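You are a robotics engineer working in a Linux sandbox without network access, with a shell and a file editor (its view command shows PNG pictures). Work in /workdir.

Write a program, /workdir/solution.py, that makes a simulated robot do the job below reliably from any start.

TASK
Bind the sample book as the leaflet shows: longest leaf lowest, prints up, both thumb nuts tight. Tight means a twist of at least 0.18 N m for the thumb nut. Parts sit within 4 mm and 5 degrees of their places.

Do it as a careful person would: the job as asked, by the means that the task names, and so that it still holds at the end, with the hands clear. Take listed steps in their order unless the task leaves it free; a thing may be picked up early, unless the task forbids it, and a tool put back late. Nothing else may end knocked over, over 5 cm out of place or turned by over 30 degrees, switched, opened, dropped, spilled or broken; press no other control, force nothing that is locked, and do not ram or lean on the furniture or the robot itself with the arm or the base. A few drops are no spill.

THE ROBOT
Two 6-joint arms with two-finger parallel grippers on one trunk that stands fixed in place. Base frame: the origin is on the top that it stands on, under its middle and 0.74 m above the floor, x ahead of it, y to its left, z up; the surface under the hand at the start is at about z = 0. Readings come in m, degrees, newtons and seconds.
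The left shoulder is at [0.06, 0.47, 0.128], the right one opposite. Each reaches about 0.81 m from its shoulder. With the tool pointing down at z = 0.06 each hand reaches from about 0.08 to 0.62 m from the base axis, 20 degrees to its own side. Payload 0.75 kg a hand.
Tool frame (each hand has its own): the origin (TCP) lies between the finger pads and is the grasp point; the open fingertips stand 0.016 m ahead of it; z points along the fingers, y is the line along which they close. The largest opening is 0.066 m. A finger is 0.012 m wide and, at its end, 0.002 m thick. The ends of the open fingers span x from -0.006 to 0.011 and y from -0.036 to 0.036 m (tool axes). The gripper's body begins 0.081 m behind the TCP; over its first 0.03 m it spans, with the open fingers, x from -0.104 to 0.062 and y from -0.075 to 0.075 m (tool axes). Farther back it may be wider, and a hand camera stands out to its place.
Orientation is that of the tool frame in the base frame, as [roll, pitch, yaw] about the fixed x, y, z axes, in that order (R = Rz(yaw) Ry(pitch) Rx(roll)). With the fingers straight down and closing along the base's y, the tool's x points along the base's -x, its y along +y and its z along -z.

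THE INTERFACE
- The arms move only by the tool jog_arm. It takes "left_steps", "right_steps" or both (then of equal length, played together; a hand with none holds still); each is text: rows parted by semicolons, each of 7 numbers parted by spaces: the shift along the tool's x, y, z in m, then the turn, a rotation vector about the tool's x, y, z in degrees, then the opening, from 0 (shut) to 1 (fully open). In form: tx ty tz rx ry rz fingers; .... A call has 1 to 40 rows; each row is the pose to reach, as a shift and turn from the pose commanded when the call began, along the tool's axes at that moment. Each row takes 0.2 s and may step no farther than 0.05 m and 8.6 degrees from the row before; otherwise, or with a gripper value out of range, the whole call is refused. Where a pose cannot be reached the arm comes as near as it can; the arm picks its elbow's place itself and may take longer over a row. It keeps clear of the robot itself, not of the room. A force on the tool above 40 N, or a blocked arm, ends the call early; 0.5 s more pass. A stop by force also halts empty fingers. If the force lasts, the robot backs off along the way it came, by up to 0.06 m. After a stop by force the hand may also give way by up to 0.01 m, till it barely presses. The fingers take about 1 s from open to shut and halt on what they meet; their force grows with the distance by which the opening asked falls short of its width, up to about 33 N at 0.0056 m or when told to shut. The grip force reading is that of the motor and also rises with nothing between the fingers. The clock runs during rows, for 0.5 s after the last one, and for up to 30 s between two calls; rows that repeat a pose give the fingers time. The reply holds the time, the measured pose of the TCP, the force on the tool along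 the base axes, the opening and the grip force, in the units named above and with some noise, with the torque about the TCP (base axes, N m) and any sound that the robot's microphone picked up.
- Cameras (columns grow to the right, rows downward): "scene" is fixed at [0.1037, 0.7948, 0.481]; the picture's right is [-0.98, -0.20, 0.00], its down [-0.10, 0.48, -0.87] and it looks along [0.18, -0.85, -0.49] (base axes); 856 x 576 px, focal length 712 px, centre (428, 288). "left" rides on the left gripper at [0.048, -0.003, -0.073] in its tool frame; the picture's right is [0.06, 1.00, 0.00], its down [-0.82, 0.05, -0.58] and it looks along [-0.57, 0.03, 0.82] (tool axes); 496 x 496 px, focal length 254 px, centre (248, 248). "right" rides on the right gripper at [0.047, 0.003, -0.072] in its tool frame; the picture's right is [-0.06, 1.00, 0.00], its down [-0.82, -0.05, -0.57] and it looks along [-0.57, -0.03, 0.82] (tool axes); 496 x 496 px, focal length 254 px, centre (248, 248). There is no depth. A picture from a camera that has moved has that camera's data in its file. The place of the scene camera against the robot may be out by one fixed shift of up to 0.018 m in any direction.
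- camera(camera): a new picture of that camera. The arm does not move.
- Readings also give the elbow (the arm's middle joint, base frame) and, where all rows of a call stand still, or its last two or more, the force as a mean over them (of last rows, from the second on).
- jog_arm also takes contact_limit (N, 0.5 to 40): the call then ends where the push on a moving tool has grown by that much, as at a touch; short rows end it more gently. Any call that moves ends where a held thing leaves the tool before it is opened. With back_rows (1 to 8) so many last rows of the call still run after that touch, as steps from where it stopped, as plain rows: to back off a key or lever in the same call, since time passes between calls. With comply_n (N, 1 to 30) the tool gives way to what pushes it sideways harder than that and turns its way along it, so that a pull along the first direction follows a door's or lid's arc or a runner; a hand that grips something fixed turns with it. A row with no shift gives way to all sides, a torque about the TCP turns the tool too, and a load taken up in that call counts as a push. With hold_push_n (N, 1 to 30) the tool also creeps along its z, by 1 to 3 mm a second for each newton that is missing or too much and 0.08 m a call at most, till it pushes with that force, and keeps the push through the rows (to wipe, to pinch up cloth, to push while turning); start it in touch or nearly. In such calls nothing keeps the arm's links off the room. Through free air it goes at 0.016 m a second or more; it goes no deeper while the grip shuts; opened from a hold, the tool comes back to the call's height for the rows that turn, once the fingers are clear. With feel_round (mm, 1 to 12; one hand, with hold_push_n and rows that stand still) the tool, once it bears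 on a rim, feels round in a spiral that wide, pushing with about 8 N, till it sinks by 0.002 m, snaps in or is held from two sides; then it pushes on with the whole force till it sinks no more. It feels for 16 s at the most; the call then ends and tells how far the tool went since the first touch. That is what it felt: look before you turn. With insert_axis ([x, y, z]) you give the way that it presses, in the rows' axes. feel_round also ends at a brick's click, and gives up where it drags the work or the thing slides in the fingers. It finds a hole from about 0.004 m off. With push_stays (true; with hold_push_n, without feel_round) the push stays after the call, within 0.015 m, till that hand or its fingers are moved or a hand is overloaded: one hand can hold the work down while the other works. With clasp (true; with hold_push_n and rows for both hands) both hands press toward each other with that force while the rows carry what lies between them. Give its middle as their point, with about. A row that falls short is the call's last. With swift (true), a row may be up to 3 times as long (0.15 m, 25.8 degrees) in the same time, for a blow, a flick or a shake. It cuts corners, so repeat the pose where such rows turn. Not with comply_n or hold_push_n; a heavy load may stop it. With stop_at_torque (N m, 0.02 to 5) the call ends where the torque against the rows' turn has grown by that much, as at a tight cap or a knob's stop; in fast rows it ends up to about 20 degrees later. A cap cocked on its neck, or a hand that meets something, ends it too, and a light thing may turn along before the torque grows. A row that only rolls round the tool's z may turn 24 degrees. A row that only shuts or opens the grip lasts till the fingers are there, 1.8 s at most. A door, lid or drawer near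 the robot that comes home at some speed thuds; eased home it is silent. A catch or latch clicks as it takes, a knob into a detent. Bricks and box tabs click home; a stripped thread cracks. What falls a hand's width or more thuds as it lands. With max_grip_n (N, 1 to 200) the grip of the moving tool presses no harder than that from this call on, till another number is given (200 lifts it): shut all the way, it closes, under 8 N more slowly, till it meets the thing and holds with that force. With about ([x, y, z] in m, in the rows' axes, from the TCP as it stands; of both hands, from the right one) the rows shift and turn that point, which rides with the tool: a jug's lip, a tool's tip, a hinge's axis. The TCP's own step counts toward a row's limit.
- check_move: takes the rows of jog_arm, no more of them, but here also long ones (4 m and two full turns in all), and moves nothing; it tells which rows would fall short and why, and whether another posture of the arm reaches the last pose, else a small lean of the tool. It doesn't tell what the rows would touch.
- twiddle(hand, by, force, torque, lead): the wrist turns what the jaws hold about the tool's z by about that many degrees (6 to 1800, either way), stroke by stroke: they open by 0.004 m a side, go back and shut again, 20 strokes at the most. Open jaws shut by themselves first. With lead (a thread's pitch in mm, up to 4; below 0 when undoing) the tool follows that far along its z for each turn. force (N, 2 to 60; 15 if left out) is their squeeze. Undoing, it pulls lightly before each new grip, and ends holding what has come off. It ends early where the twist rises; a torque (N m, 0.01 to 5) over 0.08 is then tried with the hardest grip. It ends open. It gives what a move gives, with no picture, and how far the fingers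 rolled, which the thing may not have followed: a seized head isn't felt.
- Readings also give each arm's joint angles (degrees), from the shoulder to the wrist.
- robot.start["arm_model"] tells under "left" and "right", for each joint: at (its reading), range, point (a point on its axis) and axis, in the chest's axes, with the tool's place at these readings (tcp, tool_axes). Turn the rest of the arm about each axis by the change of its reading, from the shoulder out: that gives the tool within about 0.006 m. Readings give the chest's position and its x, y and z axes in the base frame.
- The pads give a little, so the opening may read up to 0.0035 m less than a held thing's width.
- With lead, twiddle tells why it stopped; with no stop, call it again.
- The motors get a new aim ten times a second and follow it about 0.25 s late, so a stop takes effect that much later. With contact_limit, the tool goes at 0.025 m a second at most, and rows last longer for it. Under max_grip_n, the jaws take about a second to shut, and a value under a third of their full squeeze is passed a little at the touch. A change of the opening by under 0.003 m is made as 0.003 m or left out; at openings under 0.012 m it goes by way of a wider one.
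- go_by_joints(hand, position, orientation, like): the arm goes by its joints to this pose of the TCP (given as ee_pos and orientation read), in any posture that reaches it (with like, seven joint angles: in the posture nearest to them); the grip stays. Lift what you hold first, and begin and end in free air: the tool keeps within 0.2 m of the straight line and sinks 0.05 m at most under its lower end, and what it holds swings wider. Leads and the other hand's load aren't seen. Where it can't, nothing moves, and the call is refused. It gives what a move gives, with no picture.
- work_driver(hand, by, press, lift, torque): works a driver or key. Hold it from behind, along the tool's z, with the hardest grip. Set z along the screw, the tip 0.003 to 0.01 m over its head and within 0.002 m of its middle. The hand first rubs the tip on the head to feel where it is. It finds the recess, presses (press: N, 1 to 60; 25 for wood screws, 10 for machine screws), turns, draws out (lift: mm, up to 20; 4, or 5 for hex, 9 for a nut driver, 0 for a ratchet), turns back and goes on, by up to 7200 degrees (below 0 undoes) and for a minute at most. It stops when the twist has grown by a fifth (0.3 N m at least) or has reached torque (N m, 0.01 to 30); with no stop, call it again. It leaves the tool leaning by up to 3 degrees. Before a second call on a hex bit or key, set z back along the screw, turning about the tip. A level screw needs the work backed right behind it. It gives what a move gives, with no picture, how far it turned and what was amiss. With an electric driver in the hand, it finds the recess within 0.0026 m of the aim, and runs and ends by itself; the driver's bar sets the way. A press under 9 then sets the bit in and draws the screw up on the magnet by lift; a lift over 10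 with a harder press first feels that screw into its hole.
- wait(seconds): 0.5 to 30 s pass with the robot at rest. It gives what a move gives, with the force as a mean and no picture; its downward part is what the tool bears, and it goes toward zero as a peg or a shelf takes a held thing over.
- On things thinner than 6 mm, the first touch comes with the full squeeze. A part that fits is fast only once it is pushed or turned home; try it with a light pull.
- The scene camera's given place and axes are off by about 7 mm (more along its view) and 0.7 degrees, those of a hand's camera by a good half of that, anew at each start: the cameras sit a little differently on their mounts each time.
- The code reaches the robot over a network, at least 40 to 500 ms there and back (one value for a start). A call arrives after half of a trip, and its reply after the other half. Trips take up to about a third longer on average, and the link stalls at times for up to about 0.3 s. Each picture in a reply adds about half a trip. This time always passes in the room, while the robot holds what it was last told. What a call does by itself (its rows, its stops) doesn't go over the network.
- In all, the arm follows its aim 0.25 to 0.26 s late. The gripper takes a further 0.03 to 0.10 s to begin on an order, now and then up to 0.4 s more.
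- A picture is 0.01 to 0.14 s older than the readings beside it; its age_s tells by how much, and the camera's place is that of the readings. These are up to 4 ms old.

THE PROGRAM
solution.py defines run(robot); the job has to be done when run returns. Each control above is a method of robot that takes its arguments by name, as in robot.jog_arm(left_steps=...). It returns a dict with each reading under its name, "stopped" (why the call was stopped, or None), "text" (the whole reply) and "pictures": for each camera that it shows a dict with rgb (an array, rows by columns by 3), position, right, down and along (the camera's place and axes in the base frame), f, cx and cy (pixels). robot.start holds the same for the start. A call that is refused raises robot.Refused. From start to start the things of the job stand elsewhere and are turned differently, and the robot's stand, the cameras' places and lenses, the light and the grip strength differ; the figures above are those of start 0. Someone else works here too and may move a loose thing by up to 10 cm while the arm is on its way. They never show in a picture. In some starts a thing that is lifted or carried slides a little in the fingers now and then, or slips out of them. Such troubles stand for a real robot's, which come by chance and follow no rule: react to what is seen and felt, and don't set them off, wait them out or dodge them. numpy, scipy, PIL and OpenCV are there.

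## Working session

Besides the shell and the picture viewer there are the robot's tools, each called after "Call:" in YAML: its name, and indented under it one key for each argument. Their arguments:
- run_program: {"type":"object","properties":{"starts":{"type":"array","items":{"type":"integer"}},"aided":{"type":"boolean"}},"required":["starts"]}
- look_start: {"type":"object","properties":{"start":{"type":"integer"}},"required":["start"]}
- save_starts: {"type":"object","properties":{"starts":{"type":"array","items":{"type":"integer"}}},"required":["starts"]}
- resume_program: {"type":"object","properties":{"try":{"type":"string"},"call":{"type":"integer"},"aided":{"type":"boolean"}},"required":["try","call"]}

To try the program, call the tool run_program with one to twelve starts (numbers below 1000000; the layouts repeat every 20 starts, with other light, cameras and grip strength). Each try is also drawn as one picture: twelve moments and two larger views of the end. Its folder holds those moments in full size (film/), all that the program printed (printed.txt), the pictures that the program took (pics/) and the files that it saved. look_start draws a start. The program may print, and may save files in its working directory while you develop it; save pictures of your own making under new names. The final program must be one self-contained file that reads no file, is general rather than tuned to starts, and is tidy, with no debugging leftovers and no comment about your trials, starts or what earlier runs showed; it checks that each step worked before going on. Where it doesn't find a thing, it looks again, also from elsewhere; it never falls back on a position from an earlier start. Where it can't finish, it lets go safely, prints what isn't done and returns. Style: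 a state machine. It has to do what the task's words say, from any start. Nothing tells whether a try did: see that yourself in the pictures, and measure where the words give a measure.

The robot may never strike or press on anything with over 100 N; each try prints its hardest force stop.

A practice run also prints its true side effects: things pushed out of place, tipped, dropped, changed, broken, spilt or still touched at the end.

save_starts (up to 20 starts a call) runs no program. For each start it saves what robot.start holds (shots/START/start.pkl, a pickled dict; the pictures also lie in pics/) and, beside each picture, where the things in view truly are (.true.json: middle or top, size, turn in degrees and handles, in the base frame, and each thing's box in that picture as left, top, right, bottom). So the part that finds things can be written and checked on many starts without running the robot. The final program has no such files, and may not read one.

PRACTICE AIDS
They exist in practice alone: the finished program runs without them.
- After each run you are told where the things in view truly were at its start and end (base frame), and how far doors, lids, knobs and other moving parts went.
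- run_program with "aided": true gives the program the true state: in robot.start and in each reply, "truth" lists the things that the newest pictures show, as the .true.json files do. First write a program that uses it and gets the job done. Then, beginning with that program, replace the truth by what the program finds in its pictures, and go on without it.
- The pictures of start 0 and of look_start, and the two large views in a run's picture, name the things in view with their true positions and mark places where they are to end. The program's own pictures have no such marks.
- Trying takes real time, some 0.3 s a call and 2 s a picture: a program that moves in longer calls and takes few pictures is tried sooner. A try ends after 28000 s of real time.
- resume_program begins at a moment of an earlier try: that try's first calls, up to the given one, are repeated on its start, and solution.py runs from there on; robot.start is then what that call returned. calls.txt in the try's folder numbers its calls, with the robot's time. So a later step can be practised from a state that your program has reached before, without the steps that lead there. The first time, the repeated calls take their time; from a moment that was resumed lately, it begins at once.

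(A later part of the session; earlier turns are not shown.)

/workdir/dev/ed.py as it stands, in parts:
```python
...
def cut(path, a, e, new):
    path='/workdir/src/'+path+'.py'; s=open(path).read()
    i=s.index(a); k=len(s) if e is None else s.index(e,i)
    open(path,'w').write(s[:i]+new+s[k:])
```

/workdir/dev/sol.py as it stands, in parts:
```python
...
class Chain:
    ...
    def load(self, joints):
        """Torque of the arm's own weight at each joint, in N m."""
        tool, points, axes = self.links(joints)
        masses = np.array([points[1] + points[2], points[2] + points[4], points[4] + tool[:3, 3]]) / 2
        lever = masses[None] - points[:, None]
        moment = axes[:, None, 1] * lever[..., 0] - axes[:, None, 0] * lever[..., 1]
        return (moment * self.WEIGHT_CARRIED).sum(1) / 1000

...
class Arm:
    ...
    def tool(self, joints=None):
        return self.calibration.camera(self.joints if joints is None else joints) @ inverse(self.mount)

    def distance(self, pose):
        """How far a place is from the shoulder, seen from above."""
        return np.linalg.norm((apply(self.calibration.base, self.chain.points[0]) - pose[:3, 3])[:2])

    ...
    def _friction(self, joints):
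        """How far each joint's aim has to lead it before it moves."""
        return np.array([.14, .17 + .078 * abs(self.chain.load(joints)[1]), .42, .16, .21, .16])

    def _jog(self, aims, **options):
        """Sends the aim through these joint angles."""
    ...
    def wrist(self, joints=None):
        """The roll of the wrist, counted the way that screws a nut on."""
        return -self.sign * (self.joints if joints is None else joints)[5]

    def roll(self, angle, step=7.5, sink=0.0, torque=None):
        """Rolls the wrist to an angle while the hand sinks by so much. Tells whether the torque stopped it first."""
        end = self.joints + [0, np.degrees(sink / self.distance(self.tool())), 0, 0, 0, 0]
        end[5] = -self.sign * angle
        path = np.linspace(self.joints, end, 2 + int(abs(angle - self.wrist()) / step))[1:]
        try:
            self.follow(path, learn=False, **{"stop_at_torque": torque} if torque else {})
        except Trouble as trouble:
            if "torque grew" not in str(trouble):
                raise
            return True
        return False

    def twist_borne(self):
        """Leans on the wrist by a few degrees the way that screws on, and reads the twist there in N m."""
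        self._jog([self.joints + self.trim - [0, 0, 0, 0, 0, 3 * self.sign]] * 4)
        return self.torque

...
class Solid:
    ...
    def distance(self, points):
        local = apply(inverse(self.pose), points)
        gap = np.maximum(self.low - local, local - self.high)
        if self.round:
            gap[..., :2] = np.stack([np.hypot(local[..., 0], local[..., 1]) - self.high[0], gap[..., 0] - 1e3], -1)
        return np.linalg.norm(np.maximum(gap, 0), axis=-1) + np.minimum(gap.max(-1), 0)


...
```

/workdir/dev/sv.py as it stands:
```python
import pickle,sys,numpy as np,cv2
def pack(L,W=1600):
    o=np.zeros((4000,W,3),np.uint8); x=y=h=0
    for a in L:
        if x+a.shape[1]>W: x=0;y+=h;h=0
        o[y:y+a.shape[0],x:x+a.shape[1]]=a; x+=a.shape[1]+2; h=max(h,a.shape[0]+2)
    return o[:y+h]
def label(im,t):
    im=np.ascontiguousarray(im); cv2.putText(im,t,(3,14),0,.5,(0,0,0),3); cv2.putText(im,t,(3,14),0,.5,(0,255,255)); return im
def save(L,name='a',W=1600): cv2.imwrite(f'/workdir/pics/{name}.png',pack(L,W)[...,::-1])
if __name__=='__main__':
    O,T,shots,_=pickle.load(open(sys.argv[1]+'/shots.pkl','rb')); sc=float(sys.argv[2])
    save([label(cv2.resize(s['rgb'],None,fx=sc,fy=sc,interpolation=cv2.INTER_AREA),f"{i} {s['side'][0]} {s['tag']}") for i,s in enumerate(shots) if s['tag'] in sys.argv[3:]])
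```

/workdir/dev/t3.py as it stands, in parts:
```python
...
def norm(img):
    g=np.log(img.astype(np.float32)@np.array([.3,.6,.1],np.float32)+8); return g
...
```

```bash
cd /workdir/dev; export OMP_NUM_THREADS=1; cat calls.py; python3 calls.py 026_start65 606 660 | cut -c1-220
```

```text
import pickle,sys,glob
f=open(glob.glob('/workdir/runs/'+sys.argv[1]+'/calls.pkl')[0],'rb'); a,b=int(sys.argv[2]),int(sys.argv[3]); i=-1
while 1:
    try: n,kw,r=pickle.load(f)
    except EOFError: break
    i+=1
    if a<=i<=b and n!='camera':
        s='left' if 'left_steps' in kw or kw.get('hand')=='left' else 'right'; st=kw.get(s+'_steps','')
        print(i,n,s[0],st.count(';')+1,[round(float(x)*(1e3 if k<3 else 1),1) for k,x in enumerate(st.split(';')[-1].split())],'t',r['time_s'],[round(x*1e3,1) for x in r[s+'_ee_pos']],[x for k,x in enumerate(r[s+'_joint angles']) if k!=2],r[s+'_ft_force'],r[s+'_gripper_width'],r[s+'_finger_force'],r['stopped'],[l for l in r['text'].splitlines() if not l.startswith(('left_','right_','chest','time','stopped'))])
607 jog_arm r 30 [0.4, -0.0, -0.1, 0.2, 0.0, 139.9, 0.7] t 1153.2 [157.4, -116.5, 78.0] [71.6, 8.0, 109.8, 6.2, 62.2, -145.2] [-1.1, -2.8, -1.0] 0.0483 0.2 None ["right joints allow a turn about the tool's z of: [320.0, 
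608 jog_arm r 2 [-3.2, 0.7, 10.8, -0.3, -0.7, 0.5, 0.7] t 1154.1 [156.3, -115.4, 72.4] [71.8, 8.4, 110.5, 6.3, 60.9, -145.3] [0.4, -0.1, 2.0] 0.0483 0.1 None ["right joints allow a turn about the tool's z of: [320.0, -30
609 jog_arm r 2 [2.8, -1.1, -5.4, 0.4, 0.8, -0.2, 0.0] t 1155.1 [156.3, -115.5, 72.3] [71.8, 8.4, 110.5, 6.3, 60.9, -145.2] [0.0, 1.0, 0.3] 0.0275 9.9 None ["right joints allow a turn about the tool's z of: [320.0, -30.0
610 jog_arm r 40 [-0.3, 1.1, 5.3, -0.0, -0.9, -79.7, 0.0] t 1163.9 [157.6, -115.6, 71.5] [71.6, 8.6, 110.4, 6.3, 60.8, 101.9] [0.9, 0.6, 0.4] 0.027 18.3 stopped in row 37 (right hand): the torque grew by the amount asked
611 jog_arm r 2 [1.1, 1.4, -1.8, -0.1, 0.2, 0.9, 0.7] t 1164.8 [157.0, -115.1, 71.6] [71.6, 8.6, 110.4, 6.5, 60.8, 101.3] [-0.8, 0.3, -1.5] 0.048 0.1 None ["right joints allow a turn about the tool's z of: [70.0, -270.0]
612 jog_arm r 2 [2.7, 1.7, -10.5, -0.7, 0.1, -1.0, 0.7] t 1165.8 [157.3, -114.0, 75.9] [71.6, 8.5, 109.5, 6.5, 62.0, 101.0] [0.6, 0.5, -2.6] 0.048 0.2 None ["right joints allow a turn about the tool's z of: [70.0, -270.0
613 jog_arm r 5 [-1.4, -1.7, 5.6, 0.8, 0.1, -26.4, 0.7] t 1167.3 [157.3, -114.0, 75.9] [71.6, 8.5, 109.5, 6.5, 62.0, 74.4] [-0.3, 0.2, -1.3] 0.048 0.1 None ["right joints allow a turn about the tool's z of: [100.0, -250.
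615 jog_arm r 4 [0.4, 0.1, 0.0, -0.0, -0.0, -15.4, 0.7] t 1169.0 [157.2, -114.0, 75.9] [71.6, 8.5, 109.5, 6.5, 62.0, 58.8] [-1.3, -0.7, -0.5] 0.048 0.0 None ["right joints allow a turn about the tool's z of: [110.0, -230
616 jog_arm r 2 [-2.5, -4.0, 8.7, 0.8, -0.1, -0.2, 0.7] t 1170.0 [159.4, -114.6, 73.5] [71.4, 8.8, 109.7, 6.3, 61.7, 58.6] [0.5, 1.0, 1.1] 0.048 0.0 None ["right joints allow a turn about the tool's z of: [110.0, -230.0]
617 jog_arm r 2 [0.4, 2.8, -6.2, -0.7, -0.1, -0.3, 0.0] t 1170.9 [159.5, -114.6, 73.0] [71.4, 8.8, 109.8, 6.3, 61.4, 58.3] [-0.4, -0.1, -0.2] 0.0267 33.0 None ["right joints allow a turn about the tool's z of: [110.0, -2
618 jog_arm r 38 [-0.1, -0.1, 0.5, -0.1, 0.0, 89.8, 0.0] t 1179.5 [160.7, -128.5, 72.0] [70.7, 8.3, 110.7, 5.7, 63.7, 146.6] [-4.9, -25.9, 12.5] 0.0222 32.5 None ["right joints allow a turn about the tool's z of: [20.0, 
619 jog_arm r 2 [-13.8, -0.8, 0.4, 0.9, -2.5, -1.4, 0.7] t 1180.4 [161.2, -126.7, 72.0] [70.8, 8.3, 110.7, 5.8, 63.1, 146.6] [1.9, 1.6, -0.9] 0.0483 0.0 None ["right joints allow a turn about the tool's z of: [20.0, -320
620 jog_arm r 3 [17.6, -1.9, -10.2, -1.3, 3.7, -0.1, 0.7] t 1181.6 [156.2, -114.9, 76.8] [71.7, 8.1, 109.9, 6.5, 61.7, 146.9] [1.1, 0.8, -1.5] 0.0483 0.1 None ["right joints allow a turn about the tool's z of: [20.0, -32
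621 jog_arm r 11 [-3.8, -0.3, 5.6, 1.0, -0.5, -72.4, 0.7] t 1184.3 [156.2, -114.5, 76.9] [71.7, 8.1, 109.9, 6.5, 61.6, 74.7] [1.3, 1.1, 0.7] 0.0483 0.0 None ["right joints allow a turn about the tool's z of: [100.0, -250
623 jog_arm r 3 [0.2, 0.6, -0.0, -0.1, -0.0, -15.0, 0.7] t 1185.8 [156.1, -114.4, 76.9] [71.7, 8.1, 109.9, 6.6, 61.6, 59.8] [1.0, 1.2, 0.0] 0.0483 0.0 None ["right joints allow a turn about the tool's z of: [110.0, -230.
624 jog_arm r 2 [-4.8, -0.8, 8.3, 0.6, -0.1, 0.6, 0.7] t 1186.8 [159.2, -111.7, 73.9] [71.7, 8.6, 109.9, 6.2, 60.5, 59.6] [0.1, 0.9, 0.9] 0.0483 0.0 None ["right joints allow a turn about the tool's z of: [110.0, -230.0]
625 jog_arm r 2 [1.6, -1.4, 0.3, 0.4, 0.6, 0.1, 0.7] t 1187.8 [158.7, -113.8, 72.4] [71.6, 8.8, 109.9, 6.2, 61.1, 59.7] [-0.8, -1.2, 1.3] 0.0483 0.1 None ["right joints allow a turn about the tool's z of: [110.0, -230.0]
626 jog_arm r 2 [0.2, 1.4, -3.9, -0.6, -0.6, -0.3, 0.0] t 1188.7 [158.8, -114.0, 72.1] [71.5, 8.8, 109.9, 6.4, 61.1, 59.4] [-0.3, -0.2, 0.1] 0.026 32.7 None ["right joints allow a turn about the tool's z of: [110.0, -230
627 jog_arm r 38 [-0.0, -0.4, 0.2, 0.2, 0.2, 90.1, 0.0] t 1199.7 [154.6, -108.8, 73.4] [72.3, 8.8, 109.7, 6.6, 60.4, 145.3] [0.1, 7.5, -1.2] 0.024 33.1 None ["right joints allow a turn about the tool's z of: [20.0, -320.
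628 jog_arm r 2 [5.8, -3.6, -0.7, -0.3, 0.8, -5.0, 0.7] t 1200.6 [155.6, -109.2, 73.2] [72.2, 8.8, 109.7, 6.6, 60.4, 145.8] [0.6, 1.5, -0.5] 0.048 0.1 None ["right joints allow a turn about the tool's z of: [30.0, -320.0
629 jog_arm r 2 [-8.8, 0.5, -5.5, 0.3, -0.9, 0.5, 0.7] t 1201.6 [157.0, -115.7, 75.8] [71.7, 8.2, 110.0, 6.3, 61.7, 145.3] [1.0, 3.5, -0.4] 0.048 0.1 None ["right joints allow a turn about the tool's z of: [30.0, -320.0]
630 jog_arm r 11 [2.3, 0.3, 2.4, -0.0, 0.0, -70.7, 0.7] t 1204.3 [157.0, -116.2, 75.8] [71.6, 8.1, 110.1, 6.4, 61.7, 75.1] [0.1, -0.1, -0.4] 0.048 0.1 None ["right joints allow a turn about the tool's z of: [100.0, -250.
632 jog_arm r 4 [0.5, -0.5, -0.1, -0.1, 0.1, -19.6, 0.7] t 1206.0 [156.7, -115.9, 75.9] [71.6, 8.1, 110.1, 6.5, 61.7, 55.3] [0.9, 2.8, 0.0] 0.048 0.0 None ["right joints allow a turn about the tool's z of: [120.0, -230.0
633 jog_arm r 2 [-5.3, 2.0, 5.1, 0.2, -0.2, 0.6, 0.7] t 1207.0 [157.6, -114.8, 72.3] [71.6, 8.7, 110.1, 6.5, 61.2, 55.2] [-1.0, -2.6, 0.4] 0.048 0.0 None ["right joints allow a turn about the tool's z of: [120.0, -230.0]
634 jog_arm r 2 [-0.1, 0.3, -4.2, -0.4, -0.3, -0.2, 0.7] t 1207.9 [159.1, -113.6, 73.3] [71.6, 8.7, 109.8, 6.2, 61.2, 55.2] [-0.5, -1.0, -1.5] 0.048 0.1 None ["right joints allow a turn about the tool's z of: [120.0, -23
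635 jog_arm r 2 [3.2, -4.3, 4.1, 0.6, 0.7, 0.3, 0.7] t 1208.9 [158.5, -115.4, 71.8] [71.5, 8.7, 110.2, 6.2, 61.2, 55.3] [0.2, 3.1, 0.4] 0.048 0.1 None ["right joints allow a turn about the tool's z of: [120.0, -230.0]"]
636 jog_arm r 2 [-0.5, 1.6, -1.3, -0.1, -0.3, -0.2, 0.0] t 1209.8 [158.0, -115.1, 72.0] [71.5, 8.7, 110.1, 6.4, 61.2, 54.9] [0.6, 1.6, 0.4] 0.025 32.5 None ["right joints allow a turn about the tool's z of: [120.0, -230.
637 jog_arm r 38 [0.5, 0.3, -0.2, 0.1, 0.2, 89.9, 0.0] t 1218.0 [153.0, -106.0, 76.7] [72.4, 8.6, 109.3, 7.1, 60.4, 143.9] [0.3, 10.6, 1.9] 0.0107 32.8 None ["right joints allow a turn about the tool's z of: [30.0, -320.
638 jog_arm r 2 [10.4, -3.3, -3.9, -0.3, 1.7, -1.8, 0.7] t 1219.0 [152.9, -106.5, 76.6] [72.4, 8.6, 109.4, 7.0, 60.5, 144.4] [-0.6, -1.9, -1.2] 0.0478 0.0 None ["right joints allow a turn about the tool's z of: [30.0, -3
639 jog_arm r 2 [-13.0, 0.9, -3.0, 0.3, -1.7, 0.3, 0.7] t 1219.9 [156.7, -116.0, 77.1] [71.6, 8.2, 109.8, 6.6, 62.3, 143.9] [0.9, 3.8, -1.5] 0.0478 0.1 None ["right joints allow a turn about the tool's z of: [30.0, -320.
640 jog_arm r 11 [2.7, 0.2, 1.6, 0.2, 0.2, -69.1, 0.7] t 1222.7 [156.5, -115.7, 77.1] [71.6, 8.2, 109.8, 6.6, 62.2, 74.8] [0.8, 1.0, 0.3] 0.0478 0.0 None ["right joints allow a turn about the tool's z of: [100.0, -250.0]
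642 jog_arm r 3 [0.6, 0.3, 0.1, -0.1, 0.1, -14.9, 0.7] t 1224.2 [156.6, -115.3, 76.9] [71.6, 8.2, 109.8, 6.7, 62.1, 59.8] [-0.2, 0.0, -0.6] 0.0478 0.0 None ["right joints allow a turn about the tool's z of: [110.0, -230.
643 jog_arm r 2 [-4.9, -3.1, 9.4, 0.8, -0.4, 0.4, 0.7] t 1225.2 [161.8, -114.6, 73.4] [71.1, 8.7, 109.8, 6.2, 61.3, 59.7] [-0.8, 0.0, 1.3] 0.0478 0.0 None ["right joints allow a turn about the tool's z of: [110.0, -230.0
644 jog_arm r 2 [3.4, 1.1, -3.3, -0.3, 0.0, -0.5, 0.7] t 1226.1 [160.2, -114.4, 72.8] [71.4, 8.8, 109.8, 6.1, 61.3, 59.6] [0.5, 1.1, 0.3] 0.0478 0.1 None ["right joints allow a turn about the tool's z of: [110.0, -230.0]
645 jog_arm r 2 [-2.3, 2.4, -2.0, -0.4, -0.3, 0.0, 0.0] t 1227.6 [160.0, -114.5, 72.7] [71.5, 8.8, 109.8, 6.0, 61.3, 59.3] [0.6, -1.7, 0.8] 0.0253 32.9 None ["right joints allow a turn about the tool's z of: [110.0, -230
646 jog_arm r 36 [0.3, -0.2, 0.1, 0.1, -0.1, 89.7, 0.0] t 1228.8 [158.5, -114.0, 72.7] [71.8, 8.8, 109.8, 5.8, 61.4, 61.7] [0.5, 1.0, 0.2] 0.025 33.1 stopped in row 4 (right hand): the torque grew by the amount asked; th
647 jog_arm r 4 [0.7, 0.8, -1.3, -0.2, -0.1, 4.0, 0.0] t 1230.2 [158.5, -114.1, 72.7] [71.8, 8.8, 109.8, 5.8, 61.4, 61.9] [0.1, -0.9, 0.4] 0.025 32.6 None ["right joints allow a turn about the tool's z of: [110.0, -240.0
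648 jog_arm r 2 [0.0, -0.1, -0.0, 0.0, 0.0, -2.8, 0.7] t 1231.1 [157.6, -114.1, 72.9] [71.8, 8.8, 109.8, 6.0, 61.4, 62.3] [0.4, -1.6, -2.1] 0.048 0.0 None ["right joints allow a turn about the tool's z of: [110.0, -230.0
649 jog_arm r 2 [1.4, -0.9, -8.3, -0.7, 0.3, 0.4, 0.7] t 1232.1 [155.7, -115.7, 77.0] [71.8, 8.2, 109.7, 6.5, 62.3, 61.9] [0.0, 0.9, -1.6] 0.048 0.1 None ["right joints allow a turn about the tool's z of: [110.0, -230.0]
650 jog_arm r 3 [-0.0, 0.3, 3.7, 0.5, -0.0, 12.9, 0.7] t 1233.2 [156.5, -115.3, 77.0] [71.8, 8.2, 109.7, 6.3, 62.1, 75.1] [-0.2, 1.3, -0.3] 0.048 0.0 None ["right joints allow a turn about the tool's z of: [100.0, -250.0
652 jog_arm r 4 [3.2, 3.2, -35.7, -1.0, -0.1, -0.4, 0.7] t 1234.9 [156.1, -114.6, 105.9] [71.8, 5.7, 107.0, 6.2, 66.8, 75.8] [0.7, 1.5, -3.2] 0.048 0.0 None ["right joints allow a turn about the tool's z of: [100.0, -250
653 jog_arm r 33 [-126.7, -308.6, -161.4, 3.1, -5.5, -5.7, 0.7] t 1242.1 [265.0, -440.2, 247.3] [7.4, -28.8, 113.5, 0.9, 95.1, 7.9] [3.0, 0.6, 0.6] 0.048 0.1 None ["right joints allow a turn about the tool's z of: [160.0
```

```bash
cd /workdir; grep -h -B1 "tightened" runs/02[2-6]_*/log.txt | grep -v "^--" | paste - - | cut -c1-170
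```

```text
   roll the right arm was stopped (stopped in row 6 (right hand): the torque grew by the amount asked; the commanded pose is now the measured one)	   tightened 9.6 torque
   STOPPED call 471 stopped in row 12 (left hand): the torque grew by the amount asked; the commanded pose is now the measured one	   tightened 26.0 torque -0.02 w 25.2 T
   gripped at -12 along 0.5 deep -0.4 w 26.9	   tightened 89.5 torque 0.04 w 26.9 False [-0.3  -0.65  0.25]
   gripped at -13 along 0.9 deep 1.0 w 25.9	   tightened 89.4 torque 0.05 w 25.5 False [-0.04 -0.59 -1.48]
   gripped at -13 along -0.6 deep -0.1 w 26.2	   tightened 89.5 torque 0.05 w 25.2 False [-2.82 -2.13 -0.49]
   gripped at -13 along -0.8 deep -0.6 w 26.9	   tightened 89.6 torque 0.03 w 25.9 False [-3.01 -2.04  0.53]
   STOPPED call 696 stopped in row 9 (left hand): the torque grew by the amount asked; the commanded pose is now the measured one	   tightened 15.9 torque -0.07 w 25.2 Tr
   gripped at -18 along -0.6 deep -1.3 w 26.4	   tightened to 71.9 borne 0.00 w 25.0 False [2.7  0.92 1.21]
   gripped at -18 along -0.4 deep -0.2 w 25.1	   tightened to 71.9 borne 0.00 w 25.1 False [ 2.71 -0.07  0.02]
   gripped at -18 along 0.1 deep 0.3 w 24.9	   tightened to 72.0 borne 0.00 w 24.9 False [ 1.44  0.18 -0.69]
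   gripped at -18 along -0.2 deep 0.9 w 25.0	   tightened to 71.9 borne 0.00 w 24.9 False [ 1.67  0.13 -0.86]
   STOPPED call 519 stopped in row 24 (right hand): the torque grew by the amount asked; the commanded pose is now the measured one	   tightened to 37.5 borne 0.32 w 25.1
   STOPPED call 659 stopped in row 7 (right hand): the torque grew by the amount asked; the commanded pose is now the measured one	   tightened to -23.3 borne 0.36 w 25.0
   STOPPED call 519 stopped in row 10 (right hand): the torque grew by the amount asked; the commanded pose is now the measured one	   tightened to -7.0 borne 0.40 w 25.0
   STOPPED call 645 stopped in row 8 (right hand): the torque grew by the amount asked; the commanded pose is now the measured one	   tightened to -27.3 borne 0.44 w 25.0
   STOPPED call 509 stopped in row 9 (right hand): the torque grew by the amount asked; the commanded pose is now the measured one	   tightened to 3.1 borne 0.30 w 25.0 T
   gripped at 58 along -0.8 deep -0.1 w 26.7	   tightened to 146.6 borne 0.00 w 22.2 False [  4.62 -13.34  -0.56]
   gripped at 59 along 0.1 deep 0.2 w 26.0	   tightened to 145.3 borne 0.00 w 24.0 False [-2.83  5.84  1.  ]
   gripped at 55 along 0.7 deep 0.5 w 25.0	   tightened to 143.9 borne 0.00 w 10.7 False [-4.38  9.69  3.91]
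   STOPPED call 646 stopped in row 4 (right hand): the torque grew by the amount asked; the commanded pose is now the measured one	   tightened to 61.9 borne 0.39 w 25.0 
   STOPPED call 524 stopped in row 27 (right hand): the torque grew by the amount asked; the commanded pose is now the measured one	   tightened to 67.0 borne 0.33 w 25.0
   gripped at -26 along -0.5 deep -1.0 w 26.7	   tightened to 64.0 borne 0.00 w 26.7 False [1.61 2.03 0.94]
   gripped at -26 along 0.6 deep 1.3 w 26.7	   tightened to 63.4 borne 0.00 w 26.7 False [ 0.43  0.76 -1.55]
   gripped at -26 along 0.5 deep 0.5 w 26.7	   tightened to 63.8 borne 0.00 w 26.7 False [ 0.91  1.2  -0.78]
   gripped at -27 along 0.4 deep -0.1 w 26.7	   tightened to 62.9 borne 0.00 w 26.7 False [0.87 1.37 0.14]
   STOPPED call 652 stopped in row 14 (right hand): the torque grew by the amount asked; the commanded pose is now the measured one	   tightened to 1.5 borne 0.27 w 26.7 
   STOPPED call 467 stopped in row 16 (left hand): the torque grew by the amount asked; the commanded pose is now the measured one	   tightened to 66.3 borne 0.33 w 25.0 
   STOPPED call 598 stopped in row 19 (right hand): the torque grew by the amount asked; the commanded pose is now the measured one	   tightened to 13.5 borne 0.43 w 25.0
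   STOPPED call 437 stopped in row 6 (left hand): the torque grew by the amount asked; the commanded pose is now the measured one	   tightened to -54.8 borne 0.30 w 26.0 
   gripped at 5 along 0.4 deep -0.3 w 25.0	   tightened to 94.1 borne 0.00 w 21.5 False [9.54 2.98 0.74]
   STOPPED call 546 stopped in row 3 (left hand): the torque grew by the amount asked; the commanded pose is now the measured one	   tightened to 9.2 borne 0.39 w 26.7 Tr
```

```bash
cd /workdir/dev; cat > tq.py <<'E'
import pickle,sys,glob,numpy as np
for d in sorted(glob.glob('/workdir/runs/'+sys.argv[1])):
    f=open(d+'/calls.pkl','rb'); L=[]
    while 1:
        try: L.append(pickle.load(f))
        except EOFError: break
    print(d)
    for i,(n,kw,r) in enumerate(L):
        if kw.get('stop_at_torque',0)>float(sys.argv[2]):
            s='left' if 'left_steps' in kw else 'right'
            g=lambda r:'T%s F%s w%.1f g%.0f j%.1f'%(r[s+'_wrist_torque'],r[s+'_ft_force'],r[s+'_gripper_width']*1e3,r[s+'_finger_force'],r[s+'_joint angles'][6])
            print(i,s[0],g(L[i-1][2]),'|',g(r),'STOP' if r['stopped'] else '', ('| '+g(L[i+1][2])) if r['stopped'] else '')
E
python3 tq.py '026_*' .2
```

```text
/workdir/runs/026_start60
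484 r T[-0.08, 0.24, 0.0] F[1.8, 1.2, 0.4] w26.4 g33 j-18.1 | T[0.05, 0.13, 0.05] F[0.9, 0.0, 0.8] w25.0 g33 j71.9  
493 r T[0.12, -0.11, 0.01] F[-2.8, -2.4, -0.1] w25.1 g33 j-17.8 | T[0.08, -0.12, 0.03] F[-1.9, -4.8, -0.6] w25.1 g33 j71.9  
501 r T[-0.02, 0.13, 0.02] F[0.7, 0.1, -0.9] w24.9 g33 j-17.8 | T[0.01, 0.15, 0.03] F[-2.5, -6.6, 1.1] w24.9 g33 j72.0  
511 r T[-0.01, -0.09, -0.01] F[-0.3, 0.1, 0.6] w25.0 g33 j-18.0 | T[-0.04, 0.19, 0.04] F[-0.7, -3.5, 5.0] w24.9 g33 j71.9  
519 r T[-0.08, 0.05, -0.05] F[0.9, 2.0, 0.0] w25.1 g32 j-17.7 | T[0.24, -0.04, -0.05] F[-1.1, -1.8, 1.2] w25.1 g32 j36.5 STOP | T[0.1, 0.11, 0.32] F[-0.3, -2.2, -0.6] w25.1 g33 j37.5
659 r T[0.03, -0.05, -0.04] F[2.0, 1.9, 1.1] w25.9 g34 j-37.7 | T[-0.06, -0.03, -0.09] F[0.0, -0.5, -0.4] w24.9 g33 j-24.4 STOP | T[-0.03, 0.07, 0.36] F[0.1, 0.4, 0.0] w25.0 g33 j-23.3
/workdir/runs/026_start62
519 r T[-0.19, -0.1, 0.01] F[1.0, 0.7, -0.2] w26.6 g33 j-24.0 | T[-0.03, 0.12, -0.06] F[0.6, 1.6, -0.4] w25.0 g33 j-7.5 STOP | T[0.01, 0.07, 0.4] F[0.2, -1.2, -0.4] w25.0 g33 j-7.0
645 r T[-0.01, 0.0, -0.01] F[-0.2, -0.5, -0.1] w26.6 g33 j-42.6 | T[-0.18, -0.07, -0.12] F[0.1, 0.8, 0.1] w25.0 g33 j-28.3 STOP | T[0.01, 0.0, 0.44] F[-1.2, -0.3, -0.1] w25.0 g33 j-27.3
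/workdir/runs/026_start65
509 r T[0.02, -0.02, -0.01] F[1.4, 1.8, -0.4] w25.7 g33 j-12.0 | T[-0.08, -0.1, -0.1] F[0.8, 1.1, 0.0] w25.0 g33 j2.5 STOP | T[0.01, 0.08, 0.3] F[0.5, 0.6, -0.2] w25.0 g33 j3.1
618 r T[0.24, 0.05, 0.01] F[-0.4, -0.1, -0.2] w26.7 g33 j58.3 | T[0.03, -0.05, 0.17] F[-4.9, -25.9, 12.5] w22.2 g32 j146.6  
627 r T[0.23, -0.03, -0.02] F[-0.3, -0.2, 0.1] w26.0 g33 j59.4 | T[0.04, 0.02, 0.61] F[0.1, 7.5, -1.2] w24.0 g33 j145.3  
637 r T[-0.06, -0.11, 0.04] F[0.6, 1.6, 0.4] w25.0 g32 j54.9 | T[0.06, -0.05, 0.12] F[0.3, 10.6, 1.9] w10.7 g33 j143.9  
646 r T[0.06, -0.04, 0.11] F[0.6, -1.7, 0.8] w25.3 g33 j59.3 | T[-0.02, 0.0, -0.12] F[0.5, 1.0, 0.2] w25.0 g33 j61.7 STOP | T[0.21, 0.0, 0.39] F[0.1, -0.9, 0.4] w25.0 g33 j61.9
/workdir/runs/026_start69
524 r T[-0.01, 0.1, -0.01] F[0.9, 1.5, 0.6] w25.0 g33 j6.2 | T[-0.08, -0.14, -0.07] F[-0.1, 1.0, -0.1] w25.0 g33 j66.6 STOP | T[0.2, 0.0, 0.33] F[1.0, -1.3, 0.3] w25.0 g32 j67.0
619 r T[-0.05, 0.06, 0.01] F[0.2, 0.1, 0.2] w26.7 g33 j-25.9 | T[0.01, -0.02, 0.02] F[0.5, -1.1, -2.0] w26.7 g33 j64.0  
627 r T[0.1, -0.06, 0.02] F[-0.2, 1.0, 0.4] w26.7 g33 j-25.9 | T[0.06, 0.0, 0.01] F[-0.1, 0.1, 0.0] w26.7 g32 j63.4  
635 r T[0.09, 0.0, -0.07] F[0.6, 0.5, -0.6] w26.7 g33 j-26.1 | T[-0.08, 0.0, 0.01] F[0.4, -0.3, -0.4] w26.7 g33 j63.8  
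643 r T[0.13, -0.05, -0.03] F[-0.2, -0.8, 0.8] w26.7 g32 j-26.7 | T[-0.03, -0.04, 0.02] F[2.2, 0.5, -0.4] w26.7 g33 j62.9  
652 r T[0.08, -0.06, 0.0] F[-0.5, -1.1, 0.2] w26.7 g33 j-26.3 | T[-0.06, 0.14, 0.0] F[1.3, 0.8, -0.4] w26.7 g33 j0.6 STOP | T[0.08, 0.11, 0.27] F[1.4, -1.1, 0.3] w26.7 g33 j1.5
/workdir/runs/026_start70
467 l T[-0.08, 0.04, 0.02] F[0.1, -0.2, -0.7] w26.9 g33 j-33.1 | T[-0.1, -0.19, -0.02] F[0.1, 2.8, 1.2] w25.0 g33 j-66.1 STOP | T[-0.05, -0.02, 0.33] F[-0.7, 0.4, -0.7] w25.0 g33 j-66.3
598 r T[-0.07, 0.16, -0.01] F[0.9, 2.0, -0.7] w26.9 g33 j-25.6 | T[0.0, -0.01, -0.14] F[-0.7, -1.3, 0.5] w25.0 g33 j13.1 STOP | T[0.18, 0.19, 0.43] F[0.6, -1.8, 0.1] w25.0 g33 j13.5
/workdir/runs/026_start72
437 l T[0.21, 0.01, 0.02] F[0.5, -1.5, -0.2] w26.2 g33 j62.0 | T[-0.07, 0.01, -0.03] F[0.9, -0.8, 0.2] w26.0 g33 j56.3 STOP | T[0.11, 0.13, 0.3] F[2.9, -4.8, 3.5] w26.0 g33 j54.8
537 l T[0.27, -0.03, 0.01] F[0.9, -3.8, 4.0] w25.0 g33 j-5.2 | T[0.12, 0.02, 0.16] F[1.2, 1.4, 0.2] w21.5 g33 j-94.1  
546 l T[-0.05, 0.12, 0.02] F[0.6, -0.8, -0.4] w26.5 g33 j-7.2 | T[0.07, 0.12, -0.1] F[0.9, -2.5, 0.3] w26.7 g33 j-8.5 STOP | T[-0.1, -0.05, 0.39] F[-1.7, 2.2, -0.4] w26.7 g33 j-9.2
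```

```bash
cd /workdir/dev; cat > tq2.py <<'E'
import pickle,sys,glob,numpy as np
for d in sorted(glob.glob('/workdir/runs/'+sys.argv[1])):
    f=open(d+'/calls.pkl','rb'); L=[]
    while 1:
        try: L.append(pickle.load(f))
        except EOFError: break
    print(d)
    for i,(n,kw,r) in enumerate(L):
        if kw.get('stop_at_torque',0)>float(sys.argv[2]):
            s='left' if 'left_steps' in kw else 'right'
            R=np.array([[float(x) for x in row.split()] for row in kw[s+'_steps'].split(';')])*[1e3,1e3,1e3,1,1,1,1]
            print(i,s[0],len(R),R[0,:6].round(2),R[1,:6].round(2),R[-1,:6].round(2),'STOP' if r['stopped'] else '', r['time_s']-L[i-1][2]['time_s'])
            if i in (627,): print(r['text'])
E
python3 tq2.py '026_start[67][52]' .2
```

```text
/workdir/runs/026_start62
519 r 38 [ 0.4   0.45  0.4  -0.03  0.08  0.16] [ 0.4   0.44  0.4  -0.03  0.08  2.59] [5.200e-01 3.300e-01 4.000e-01 1.100e-01 9.000e-02 9.016e+01] STOP 2.6000000000000227
645 r 37 [ 0.    0.23  0.15 -0.07  0.03  2.5 ] [ 0.    0.23  0.15 -0.06  0.03  4.93] [1.200e-01 1.200e-01 1.500e-01 4.000e-02 7.000e-02 9.007e+01] STOP 2.599999999999909
/workdir/runs/026_start65
509 r 38 [-0.38 -0.99  0.04  0.12 -0.1   0.38] [-0.38 -1.    0.04  0.12 -0.11  2.82] [-3.100e-01 -1.160e+00  4.000e-02  8.000e-02 -1.700e-01  9.038e+01] STOP 3.199999999999932
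618 r 38 [-0.15  0.04  0.54 -0.1  -0.09 -0.18] [-0.15  0.03  0.54 -0.1  -0.09  2.25] [-8.000e-02 -1.300e-01  5.400e-01 -8.000e-02  1.000e-02  8.982e+01]  8.599999999999909
627 r 38 [-0.1  -0.19  0.23 -0.05  0.19  0.12] [-0.1  -0.2   0.23 -0.05  0.19  2.55] [-3.000e-02 -3.600e-01  2.300e-01  1.800e-01  1.900e-01  9.012e+01]  11.0
time_s: 1199.7
left_ee_pos: [0.2574, 0.4409, 0.2478]
left_orientation: [-179.4, 0.2, -179.9]
left_ft_force: [0.2, 0.2, -1.0]
left_wrist_torque: [0.0, 0.02, -0.01]
left_gripper_width: 0.038
left_finger_force: 0.1
left_joint angles: [7.8, -30.3, 0.0, 114.4, 0.6, 95.5, 7.9]
left_elbow: [-0.039, 0.484, 0.4168]
right_ee_pos: [0.1546, -0.1088, 0.0734]
right_orientation: [-175.7, -4.0, 103.6]
right_ft_force: [0.1, 7.5, -1.2]
right_wrist_torque: [0.04, 0.02, 0.61]
right_gripper_width: 0.024
right_finger_force: 33.1
right_joint angles: [72.3, 8.8, 0.0, 109.7, 6.6, 60.4, 145.3]
right_elbow: [0.092, -0.3699, 0.415]
right joints allow a turn about the tool's z of: [20.0, -320.0]
chest position: [-0.0, 0.0001, 0.128]
chest axes: [[1.0, 0.0, 0.0], [0.0, 1.0, 0.0], [0.0, 0.0, 1.0]]
637 r 38 [ 0.39  0.51 -0.17 -0.12  0.14 -0.14] [ 0.39  0.5  -0.17 -0.11  0.14  2.29] [ 0.46  0.34 -0.17  0.09  0.2  89.86]  8.200000000000045
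646 r 36 [ 0.24 -0.09  0.15  0.09 -0.05  2.25] [ 0.24 -0.09  0.15  0.09 -0.05  4.75] [ 0.31 -0.25  0.15  0.1  -0.1  89.75] STOP 1.2000000000000455
/workdir/runs/026_start72
437 l 38 [ 0.27  0.68  0.99 -0.1   0.1   0.11] [ 0.28  0.67  0.99 -0.1   0.1   2.54] [4.100e-01 6.100e-01 9.900e-01 7.000e-02 1.600e-01 9.011e+01] STOP 2.2000000000000455
537 l 38 [-0.14  0.23  0.32 -0.02 -0.13  0.05] [-0.14  0.23  0.32 -0.02 -0.13  2.48] [-1.000e-02  1.700e-01  3.200e-01 -5.000e-02 -9.000e-02  9.005e+01]  9.200000000000045
546 l 37 [-0.36  0.15 -0.04 -0.09 -0.04  2.62] [-0.36  0.15 -0.04 -0.09 -0.04  5.06] [-2.300e-01  9.000e-02 -4.000e-02 -3.000e-02  4.000e-02  9.019e+01] STOP 1.300000000000182
```

```bash
cd /workdir/dev; cat ed.py; export OMP_NUM_THREADS=1; python3 tq2.py '026_start6[09]' .05 | cut -c1-75,150-230 | awk '{print}' | head -70
```

```text
def sub(path, old, new, count=1):
    path='/workdir/src/'+path+'.py'; s=open(path).read()
    assert old in s, (path, old)
    open(path,'w').write(s.replace(old,new,count))
def cut(path, a, e, new):
    path='/workdir/src/'+path+'.py'; s=open(path).read()
    i=s.index(a); k=len(s) if e is None else s.index(e,i)
    open(path,'w').write(s[:i]+new+s[k:])
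/workdir/runs/026_start60Traceback (most recent call last):
  File "/workdir/dev/tq2.py", line 12, in <module>
    print(i,s[0],len(R),R[0,:6].round(2),R[1,:6].round(2),R[-1,:6].round(2),'STOP' if r['stopped'] else '', r['time_s']-L[i-1][2]['time_s'])
                                                                                                                        ~~~~~~~~~^^^^^^^^^^
KeyError: 'time_s'
```

```bash
cd /workdir/dev; cat > tq2.py <<'E'
import pickle,sys,glob,numpy as np
for d in sorted(glob.glob('/workdir/runs/'+sys.argv[1])):
    f=open(d+'/calls.pkl','rb'); L=[]
    while 1:
        try: L.append(pickle.load(f))
        except EOFError: break
    out=[]
    for i,(n,kw,r) in enumerate(L):
        if kw.get('stop_at_torque',0)>float(sys.argv[2]):
            s='left' if 'left_steps' in kw else 'right'
            R=np.array([[float(x) for x in row.split()] for row in kw[s+'_steps'].split(';')])*[1e3,1e3,1e3,1,1,1,1]
            out.append('%d:%s%.2f%s'%(i,'T' if kw['stop_at_torque']>.2 else '',R[0,5]/np.linalg.norm(R[0,3:6]),'S' if r['stopped'] else ''))
    print(d[-11:],' '.join(out))
E
python3 tq2.py '026_*' .05
```

```text
026_start60 412:-0.35 422:1.00 423:1.00 431:-0.11S 439:1.00 440:1.00 448:1.00 449:1.00 458:0.40S 467:1.00 468:1.00 476:0.31S 484:T0.81 493:T1.00 501:T1.00 511:T1.00 519:T1.00S 583:0.07 591:0.94 592:1.00 602:1.00 603:1.00 611:1.00 612:1.00 621:1.00 622:1.00 630:1.00 631:1.00 639:0.97 640:1.00 650:1.00S 659:T1.00S
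026_start62 445:0.05 453:0.93 454:1.00 462:1.00 463:1.00 472:0.94 473:1.00 481:0.75 482:1.00 490:0.98 491:1.00 500:0.95 501:1.00 509:0.69S 519:T0.88S 566:0.35 575:1.00 576:1.00 584:0.96 585:1.00 593:1.00 594:1.00 603:1.00 604:1.00 613:0.90 614:1.00 624:1.00 625:1.00 634:0.59S 645:T1.00S
026_start65 428:0.49 437:0.54S 447:0.48S 457:0.67 458:1.00 466:1.00 467:1.00 480:1.00 481:1.00 490:0.81 491:1.00 500:1.00S 509:T0.92S 543:-0.09 552:1.00 553:1.00 563:1.00 564:1.00 572:1.00 573:1.00 582:1.00 583:1.00 592:1.00 593:1.00 601:0.82 602:1.00 610:0.99S 618:T-0.79 627:T0.53 637:T-0.61 646:T1.00S
026_start69 449:0.32 457:0.99 458:1.00 466:1.00 467:1.00 476:1.00 477:1.00 485:1.00 486:1.00 495:0.99 496:1.00 505:1.00 506:1.00 515:0.64S 524:T1.00S 553:0.51 562:0.36 563:1.00 572:1.00 573:1.00 581:1.00 582:1.00 590:1.00 591:1.00 600:1.00 601:1.00 609:0.52S 619:T1.00 627:T1.00 635:T0.73 643:T1.00 652:T0.96S
026_start70 373:0.19S 393:0.94 394:1.00 403:1.00 404:1.00 413:1.00 414:1.00 427:1.00 428:1.00 436:-0.68 437:1.00 448:1.00 449:1.00 458:0.86 459:1.00S 467:T0.86S 494:0.44 505:0.89 513:0.77 521:0.46 529:1.00 538:1.00 546:0.93 554:0.63 562:0.64 570:1.00 580:1.00 589:1.00S 598:T0.68S
026_start72 351:0.25 358:0.40 359:1.00 367:1.00 368:1.00 376:0.90 377:1.00 385:0.80 386:1.00 395:0.33S 405:1.00 406:1.00 416:1.00 417:1.00 426:0.96S 437:T0.60S 461:0.82 471:0.84 472:1.00 481:1.00 482:1.00 491:1.00 492:1.00 500:1.00 501:1.00 510:1.00 511:1.00 520:0.88 521:1.00 529:1.00S 537:T0.32 546:T1.00S
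```

```bash
cd /workdir/dev; python3 - <<'E'
from ed import *
cut('b_arm','    def roll(self','    def twist_borne','''    def roll(self, angle, step=7.7, sink=0.0, torque=None):
        """Rolls the wrist to an angle while the hand sinks by so much. Tells whether the torque stopped it first.

        Every row, the first one too, is almost a pure roll, so that the torque is judged about the tool's z.
        """
        end = self.joints + [0, np.degrees(sink / self.distance(self.tool())), 0, 0, 0, 0]
        end[5] = -self.sign * angle
        path = np.linspace(self.joints, end, 2 + int(abs(angle - self.wrist()) / step))[1:]
        lead = self.trim + np.sign(end - self.joints) * self._friction(end)
        try:
            self._jog(list(path + lead), **{"stop_at_torque": torque} if torque else {})
        except Trouble as trouble:
            if "torque grew" not in str(trouble):
                raise
            return True
        return False

''')
E
grep -n -B14 -A3 "TROUBLE" ../runs/026_start60/log.txt | cut -c1-150 | head -50; cat f.py
```

```text
423-   fit 138 nut r0.88 b0.95 p1.00 v1.00 e1.00 h0.82 [ 0.1   0.27 -0.   -3.83 -0.74  0.7 ]
424-   miss [-0.2   0.16 -0.06 -0.39 -0.14 14.76]
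425-   fit 139 nut r0.79 b0.95 p1.00 v1.00 e1.00 h0.53 [ 0.03 -0.01  0.    0.15  0.08 -0.  ]
426-   miss [ 0.13 -0.01 -0.16  0.04  0.95 -0.17]
427-== grip call 354 t 675
428-   grip width 27.2 [ 0.    0.05 -0.15 -0.03  0.23 -1.23]
429-   fit 140 nut r0.66 b0.48 p1.00 v0.72 e1.00 h0.08 [ 0.22  0.87 -0.    0.51  0.1  -0.04]
430-   fit 141 nut r0.69 b0.52 p1.00 v0.72 e1.00 h0.08 [ 0.83  1.28  0.    0.45  0.2  -0.  ]
431-   fit 142 nut r0.66 b0.52 p1.00 v0.72 e1.00 h0.08 [ 1.08 10.73 -0.03 -1.03  0.28 -0.24]
432-   fit 143 nut r0.66 b0.57 p1.00 v0.72 e1.00 h0.08 [-0.59 -7.59  0.02  1.72 -0.22  1.  ]
433-   fit 144 nut r0.69 b0.52 p1.00 v0.72 e1.00 h0.08 [ 0.96 20.02  0.05 -2.43  0.23 -0.24]
434-   fit 145 nut r0.57 b0.48 p1.00 v0.73 e1.00 h0.08 [-1.12  4.33  0.02 -1.26 -0.27 -1.87]
435-   fit 146 nut r0.45 b0.52 p0.27 v0.72 e1.00 h0.24 [ 0.93 11.37  0.01 -1.67  0.84  0.46]
436-   fit 147 nut r0.77 b0.29 p1.00 v0.73 e1.00 h0.09 [ 0.03 -7.17 -0.06  0.42  0.03  0.13]
437:TROUBLE grip the nut is not in the fingers as it should be [34.1, 26.8]
438-== recover call 357 t 678
439-== put_down call 358 t 681
440-   fit 148 nut r0.72 b0.57 p1.00 v0.72 e1.00 h0.07 [ 0.33  0.89  0.    0.5   0.11 -0.04]
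--
568-   grip width 25.5 [-0.37  0.2   0.19 -0.55 -1.35 -0.45]
569-   fit 184 nut r0.77 b0.67 p1.00 v0.67 e1.00 h0.09 [ 0.03  1.1  -0.    0.86 -0.17 -0.08]
570-== put_down call 536 t 1062
571-   fit 185 nut r0.85 b0.95 p1.00 v0.67 e1.00 h0.92 [-0.01 -0.31  0.   -0.03  0.15  0.32]
572-== choose call 543 t 1084
573-PLAN nut right yaw 0 tilt 0 [125.   0.   0.] -120 [-43. -92.  49.] -75
574-== reach call 543 t 1084
575-   fit 186 nut r0.94 b0.95 p1.00 v1.00 e1.00 h1.00 [ 0.13  0.12  0.    2.84  4.29 -0.3 ]
576-   miss [ 0.04 -0.05 -0.18 -1.12  1.08 17.76]
577-   fit 187 nut r0.90 b0.95 p1.00 v1.00 e1.00 h1.00 [-0.09  0.01  0.    0.06 -0.21  0.14]
578-   miss [ 0.14 -0.06 -0.12 -1.44  1.    0.46]
579-== grip call 552 t 1110
580-   grip width 27.4 [-0.06 -0.04 -0.1   0.49  0.27 -0.66]
581-   STOPPED call 554 stopped in row 4 (right hand): the held thing left the tool; the commanded pose is now the measured one
582:TROUBLE grip the right arm was stopped (stopped in row 4 (right hand): the held thing left the tool; the commanded pose is now the measured one) [
583-== recover call 554 t 1113
584-== choose call 556 t 1116
585-== search call 556 t 1116
# show fits: run folder, size, zoom(0/1), indices
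import sys,pickle,glob,numpy as np,cv2
from sv import *
def load(run,name='fits'):
    f=open(glob.glob('/workdir/runs/'+run+'/'+name+'.pkl')[0],'rb'); F=[]
    while 1:
        try: F.append(pickle.load(f))
        except Exception: return F
def rgb_of(F,i): return np.ascontiguousarray(cv2.imdecode(F[F[i]['no']]['png'],1)[...,::-1])
if __name__=='__main__':
  F=load(sys.argv[1]); size=int(sys.argv[2]); zoom=int(sys.argv[3]); L=[]
  for i in map(int,sys.argv[4:]):
    f=F[i]; lo,hi=np.zeros(2),np.full(2,495)
    if zoom and 'uv' in f:
        uv=f['uv']; u=uv[f['seen']] if f['seen'].any() else uv
        lo=np.clip(u.min(0)-20,0,495); hi=np.clip(u.max(0)+20,0,495)
    c=(lo+hi)/2; k=size/max((hi-lo).max(),20)
    M=np.array([[k,0,size/2-k*c[0]],[0,k,size/2-k*c[1]]]); im=cv2.warpAffine(rgb_of(F,i),M,(size,size),flags=cv2.INTER_CUBIC)
    if 'uv' in f:
      for q,s,h in zip(f['uv'],f['seen'],f['hit']):
        if s: cv2.circle(im,tuple(int(v*16) for v in (M@np.r_[q,1])),12,(0,255,0) if h else (255,0,255),-1,16,4)
    L.append(label(im,str(i)))
  save(L)
```

```bash
cd /workdir/dev; grep -h "TROUBLE" ../runs/026_*/log.txt | cut -c1-170; grep -n -B16 -A3 "TROUBLE slide_on" ../runs/026_start69/log.txt | cut -c1-150 | head -40; grep -n -B10 -A3 "TROUBLE reach" ../runs/026_start65/log.txt | cut -c1-150 | head -40
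```

```text
TROUBLE grip the nut is not in the fingers as it should be [34.1, 26.8]
TROUBLE grip the right arm was stopped (stopped in row 4 (right hand): the held thing left the tool; the commanded pose is now the measured one) [37.3, 15.4]
TROUBLE aim the right arm was stopped (stopped in row 7 (right hand): the held thing left the tool; the commanded pose is now the measured one) [62.1, 23.8]
TROUBLE aim the left arm was stopped (stopped in row 10 (left hand): the held thing left the tool; the commanded pose is now the measured one) [30.0, 62.0]
TROUBLE reach the green leaf is not where it was [65.5, 62.0]
TROUBLE reach the nut is not where it was [38.0, 48.0]
TROUBLE slide_on the red leaf is not in the fingers as it should be [62.1, 53.0]
111-   print 3762 m 0.4 shift [ 0.09  0.   -0.05] [-0.   -0.04 -0.05]
112-   fit 45 red leaf r0.87 b0.41 p1.00 v0.93 e1.00 h1.00 [ 0.3  -0.04  0.01 -0.05 -0.02  0.08]
113-  at [ 0.67 -0.05  0.04  0.54 -0.22 30.62] z 47.6 w 53.0
114-== slide_on call 119 t 299
115-   print 4589 m 0.7 shift [-0.26  0.43 -0.11] [0.02 0.01 0.01]
116-   fit 46 red leaf r0.93 b0.76 p1.00 v0.92 e1.00 h1.00 [-0.03 -2.    0.04  0.06  0.06  1.67]
117-  at [-0.1  -2.08  0.24  0.4  -0.64 24.58] z 41.6 w 53.0
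118-   print 6668 m 0.8 shift [-0.19  0.06 -0.35] [-0.02  0.01  0.04]
119-   fit 47 red leaf r0.90 b0.34 p0.53 v0.92 e1.00 h1.00 [-0.18 -0.42 -0.    0.02  0.02  0.23]
120-   fit 48 red leaf r0.89 b0.34 p0.52 v0.92 e1.00 h1.00 [-0.26 -0.4  -0.    0.04  0.04  0.21]
121-   fit 49 red leaf r0.91 b0.38 p0.54 v0.92 e1.00 h1.00 [-0.09  9.6  -0.19 -0.75 -0.14 -7.88]
122-   fit 50 red leaf r0.89 b0.34 p0.52 v0.92 e1.00 h1.00 [ -0.17 -10.39   0.18  -0.61   0.19   8.39]
123-   fit 51 red leaf r0.93 b0.38 p0.54 v0.92 e1.00 h1.00 [  0.08  19.64  -0.44  -2.89  -0.33 -15.71]
124-   fit 52 red leaf r0.63 b0.34 p0.42 v0.94 e0.42 h1.00 [ -3.74 -14.23  -2.08   4.8   -2.8    7.65]
125-   fit 53 red leaf r0.58 b0.21 p0.19 v0.81 e0.50 h0.87 [  3.68  -1.55  -9.82   4.01  -6.15 -12.77]
126-   fit 54 red leaf r0.57 b0.24 p0.33 v0.55 e0.30 h0.97 [ 0.21 -2.59 -9.26  2.94 -5.73 10.33]
127:TROUBLE slide_on the red leaf is not in the fingers as it should be [62.1, 53.0]
128-== recover call 123 t 304
129-== aim call 124 t 307
130-   print 1013 m 0.4 shift [ 0.25  0.28 -0.1 ] [ 0.04 -0.03 -0.  ]
120-== search call 113 t 240
121-   picture 32 [  3.26 251.   249.62]
122-   picture 33 [-46.41 207.3  253.4 ]
123-   picture 34 [-43.05 302.3  251.55]
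124-   found green leaf 0.76 [-43.09 290.26  16.81] yaw 122 tilt 2
125-== choose call 119 t 255
126-PLAN green leaf left yaw 0 tilt 14 [-43.09 290.26  16.81] 122 [  0. -92.  20.] -90
127-== reach call 119 t 255
128-   fit 35 green leaf r0.86 b0.00 p0.00 v0.65 e0.50 h0.86 [-0.17 -0.38  0.06  1.43  0.75 -0.57]
129-   fit 36 green leaf r0.85 b0.00 p0.00 v0.65 e0.50 h0.86 [-0.98 -0.52  0.08  1.3   0.81 -0.37]
130:TROUBLE reach the green leaf is not where it was [65.5, 62.0]
131-== recover call 122 t 263
132-== choose call 124 t 265
133-== search call 124 t 265
--
515-   STOPPED call 509 stopped in row 9 (right hand): the torque grew by the amount asked; the commanded pose is now the measured one
516-   tightened to 3.1 borne 0.30 w 25.0 True [ 0.94  1.95 -0.81]
517-   print 5277 m 1.0 shift [ 0.21 -0.54  0.06] [-0.   -0.04  0.2 ]
518-   fit 151 nut r0.90 b0.81 p1.00 v1.00 e1.00 h0.88 [-0.02 -0.03  0.   -0.05 -0.   -0.11]
519-  nut [0.1  0.07 0.7 ] hand [ 0.21  0.02  0.03  1.49 -0.37 -2.92]
520-== choose call 515 t 920
521-PLAN nut right yaw 0 tilt 0 [ 158.82 -475.88   -0.24] -180 [-43. -92.  49.] -105
522-== reach call 515 t 920
523-   fit 152 nut r0.02 b0.10 p0.03 v1.00 e1.00 h0.60 [ 0.01  0.04 -0.    9.47 -3.22 -4.23]
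524-   fit 153 nut r0.05 b0.05 p0.03 v0.87 e1.00 h0.58 [  0.25  -0.26   0.    -7.95 -24.06   2.36]
525:TROUBLE reach the nut is not where it was [38.0, 48.0]
526-== recover call 518 t 929
527-== choose call 520 t 931
528-== search call 520 t 931
```

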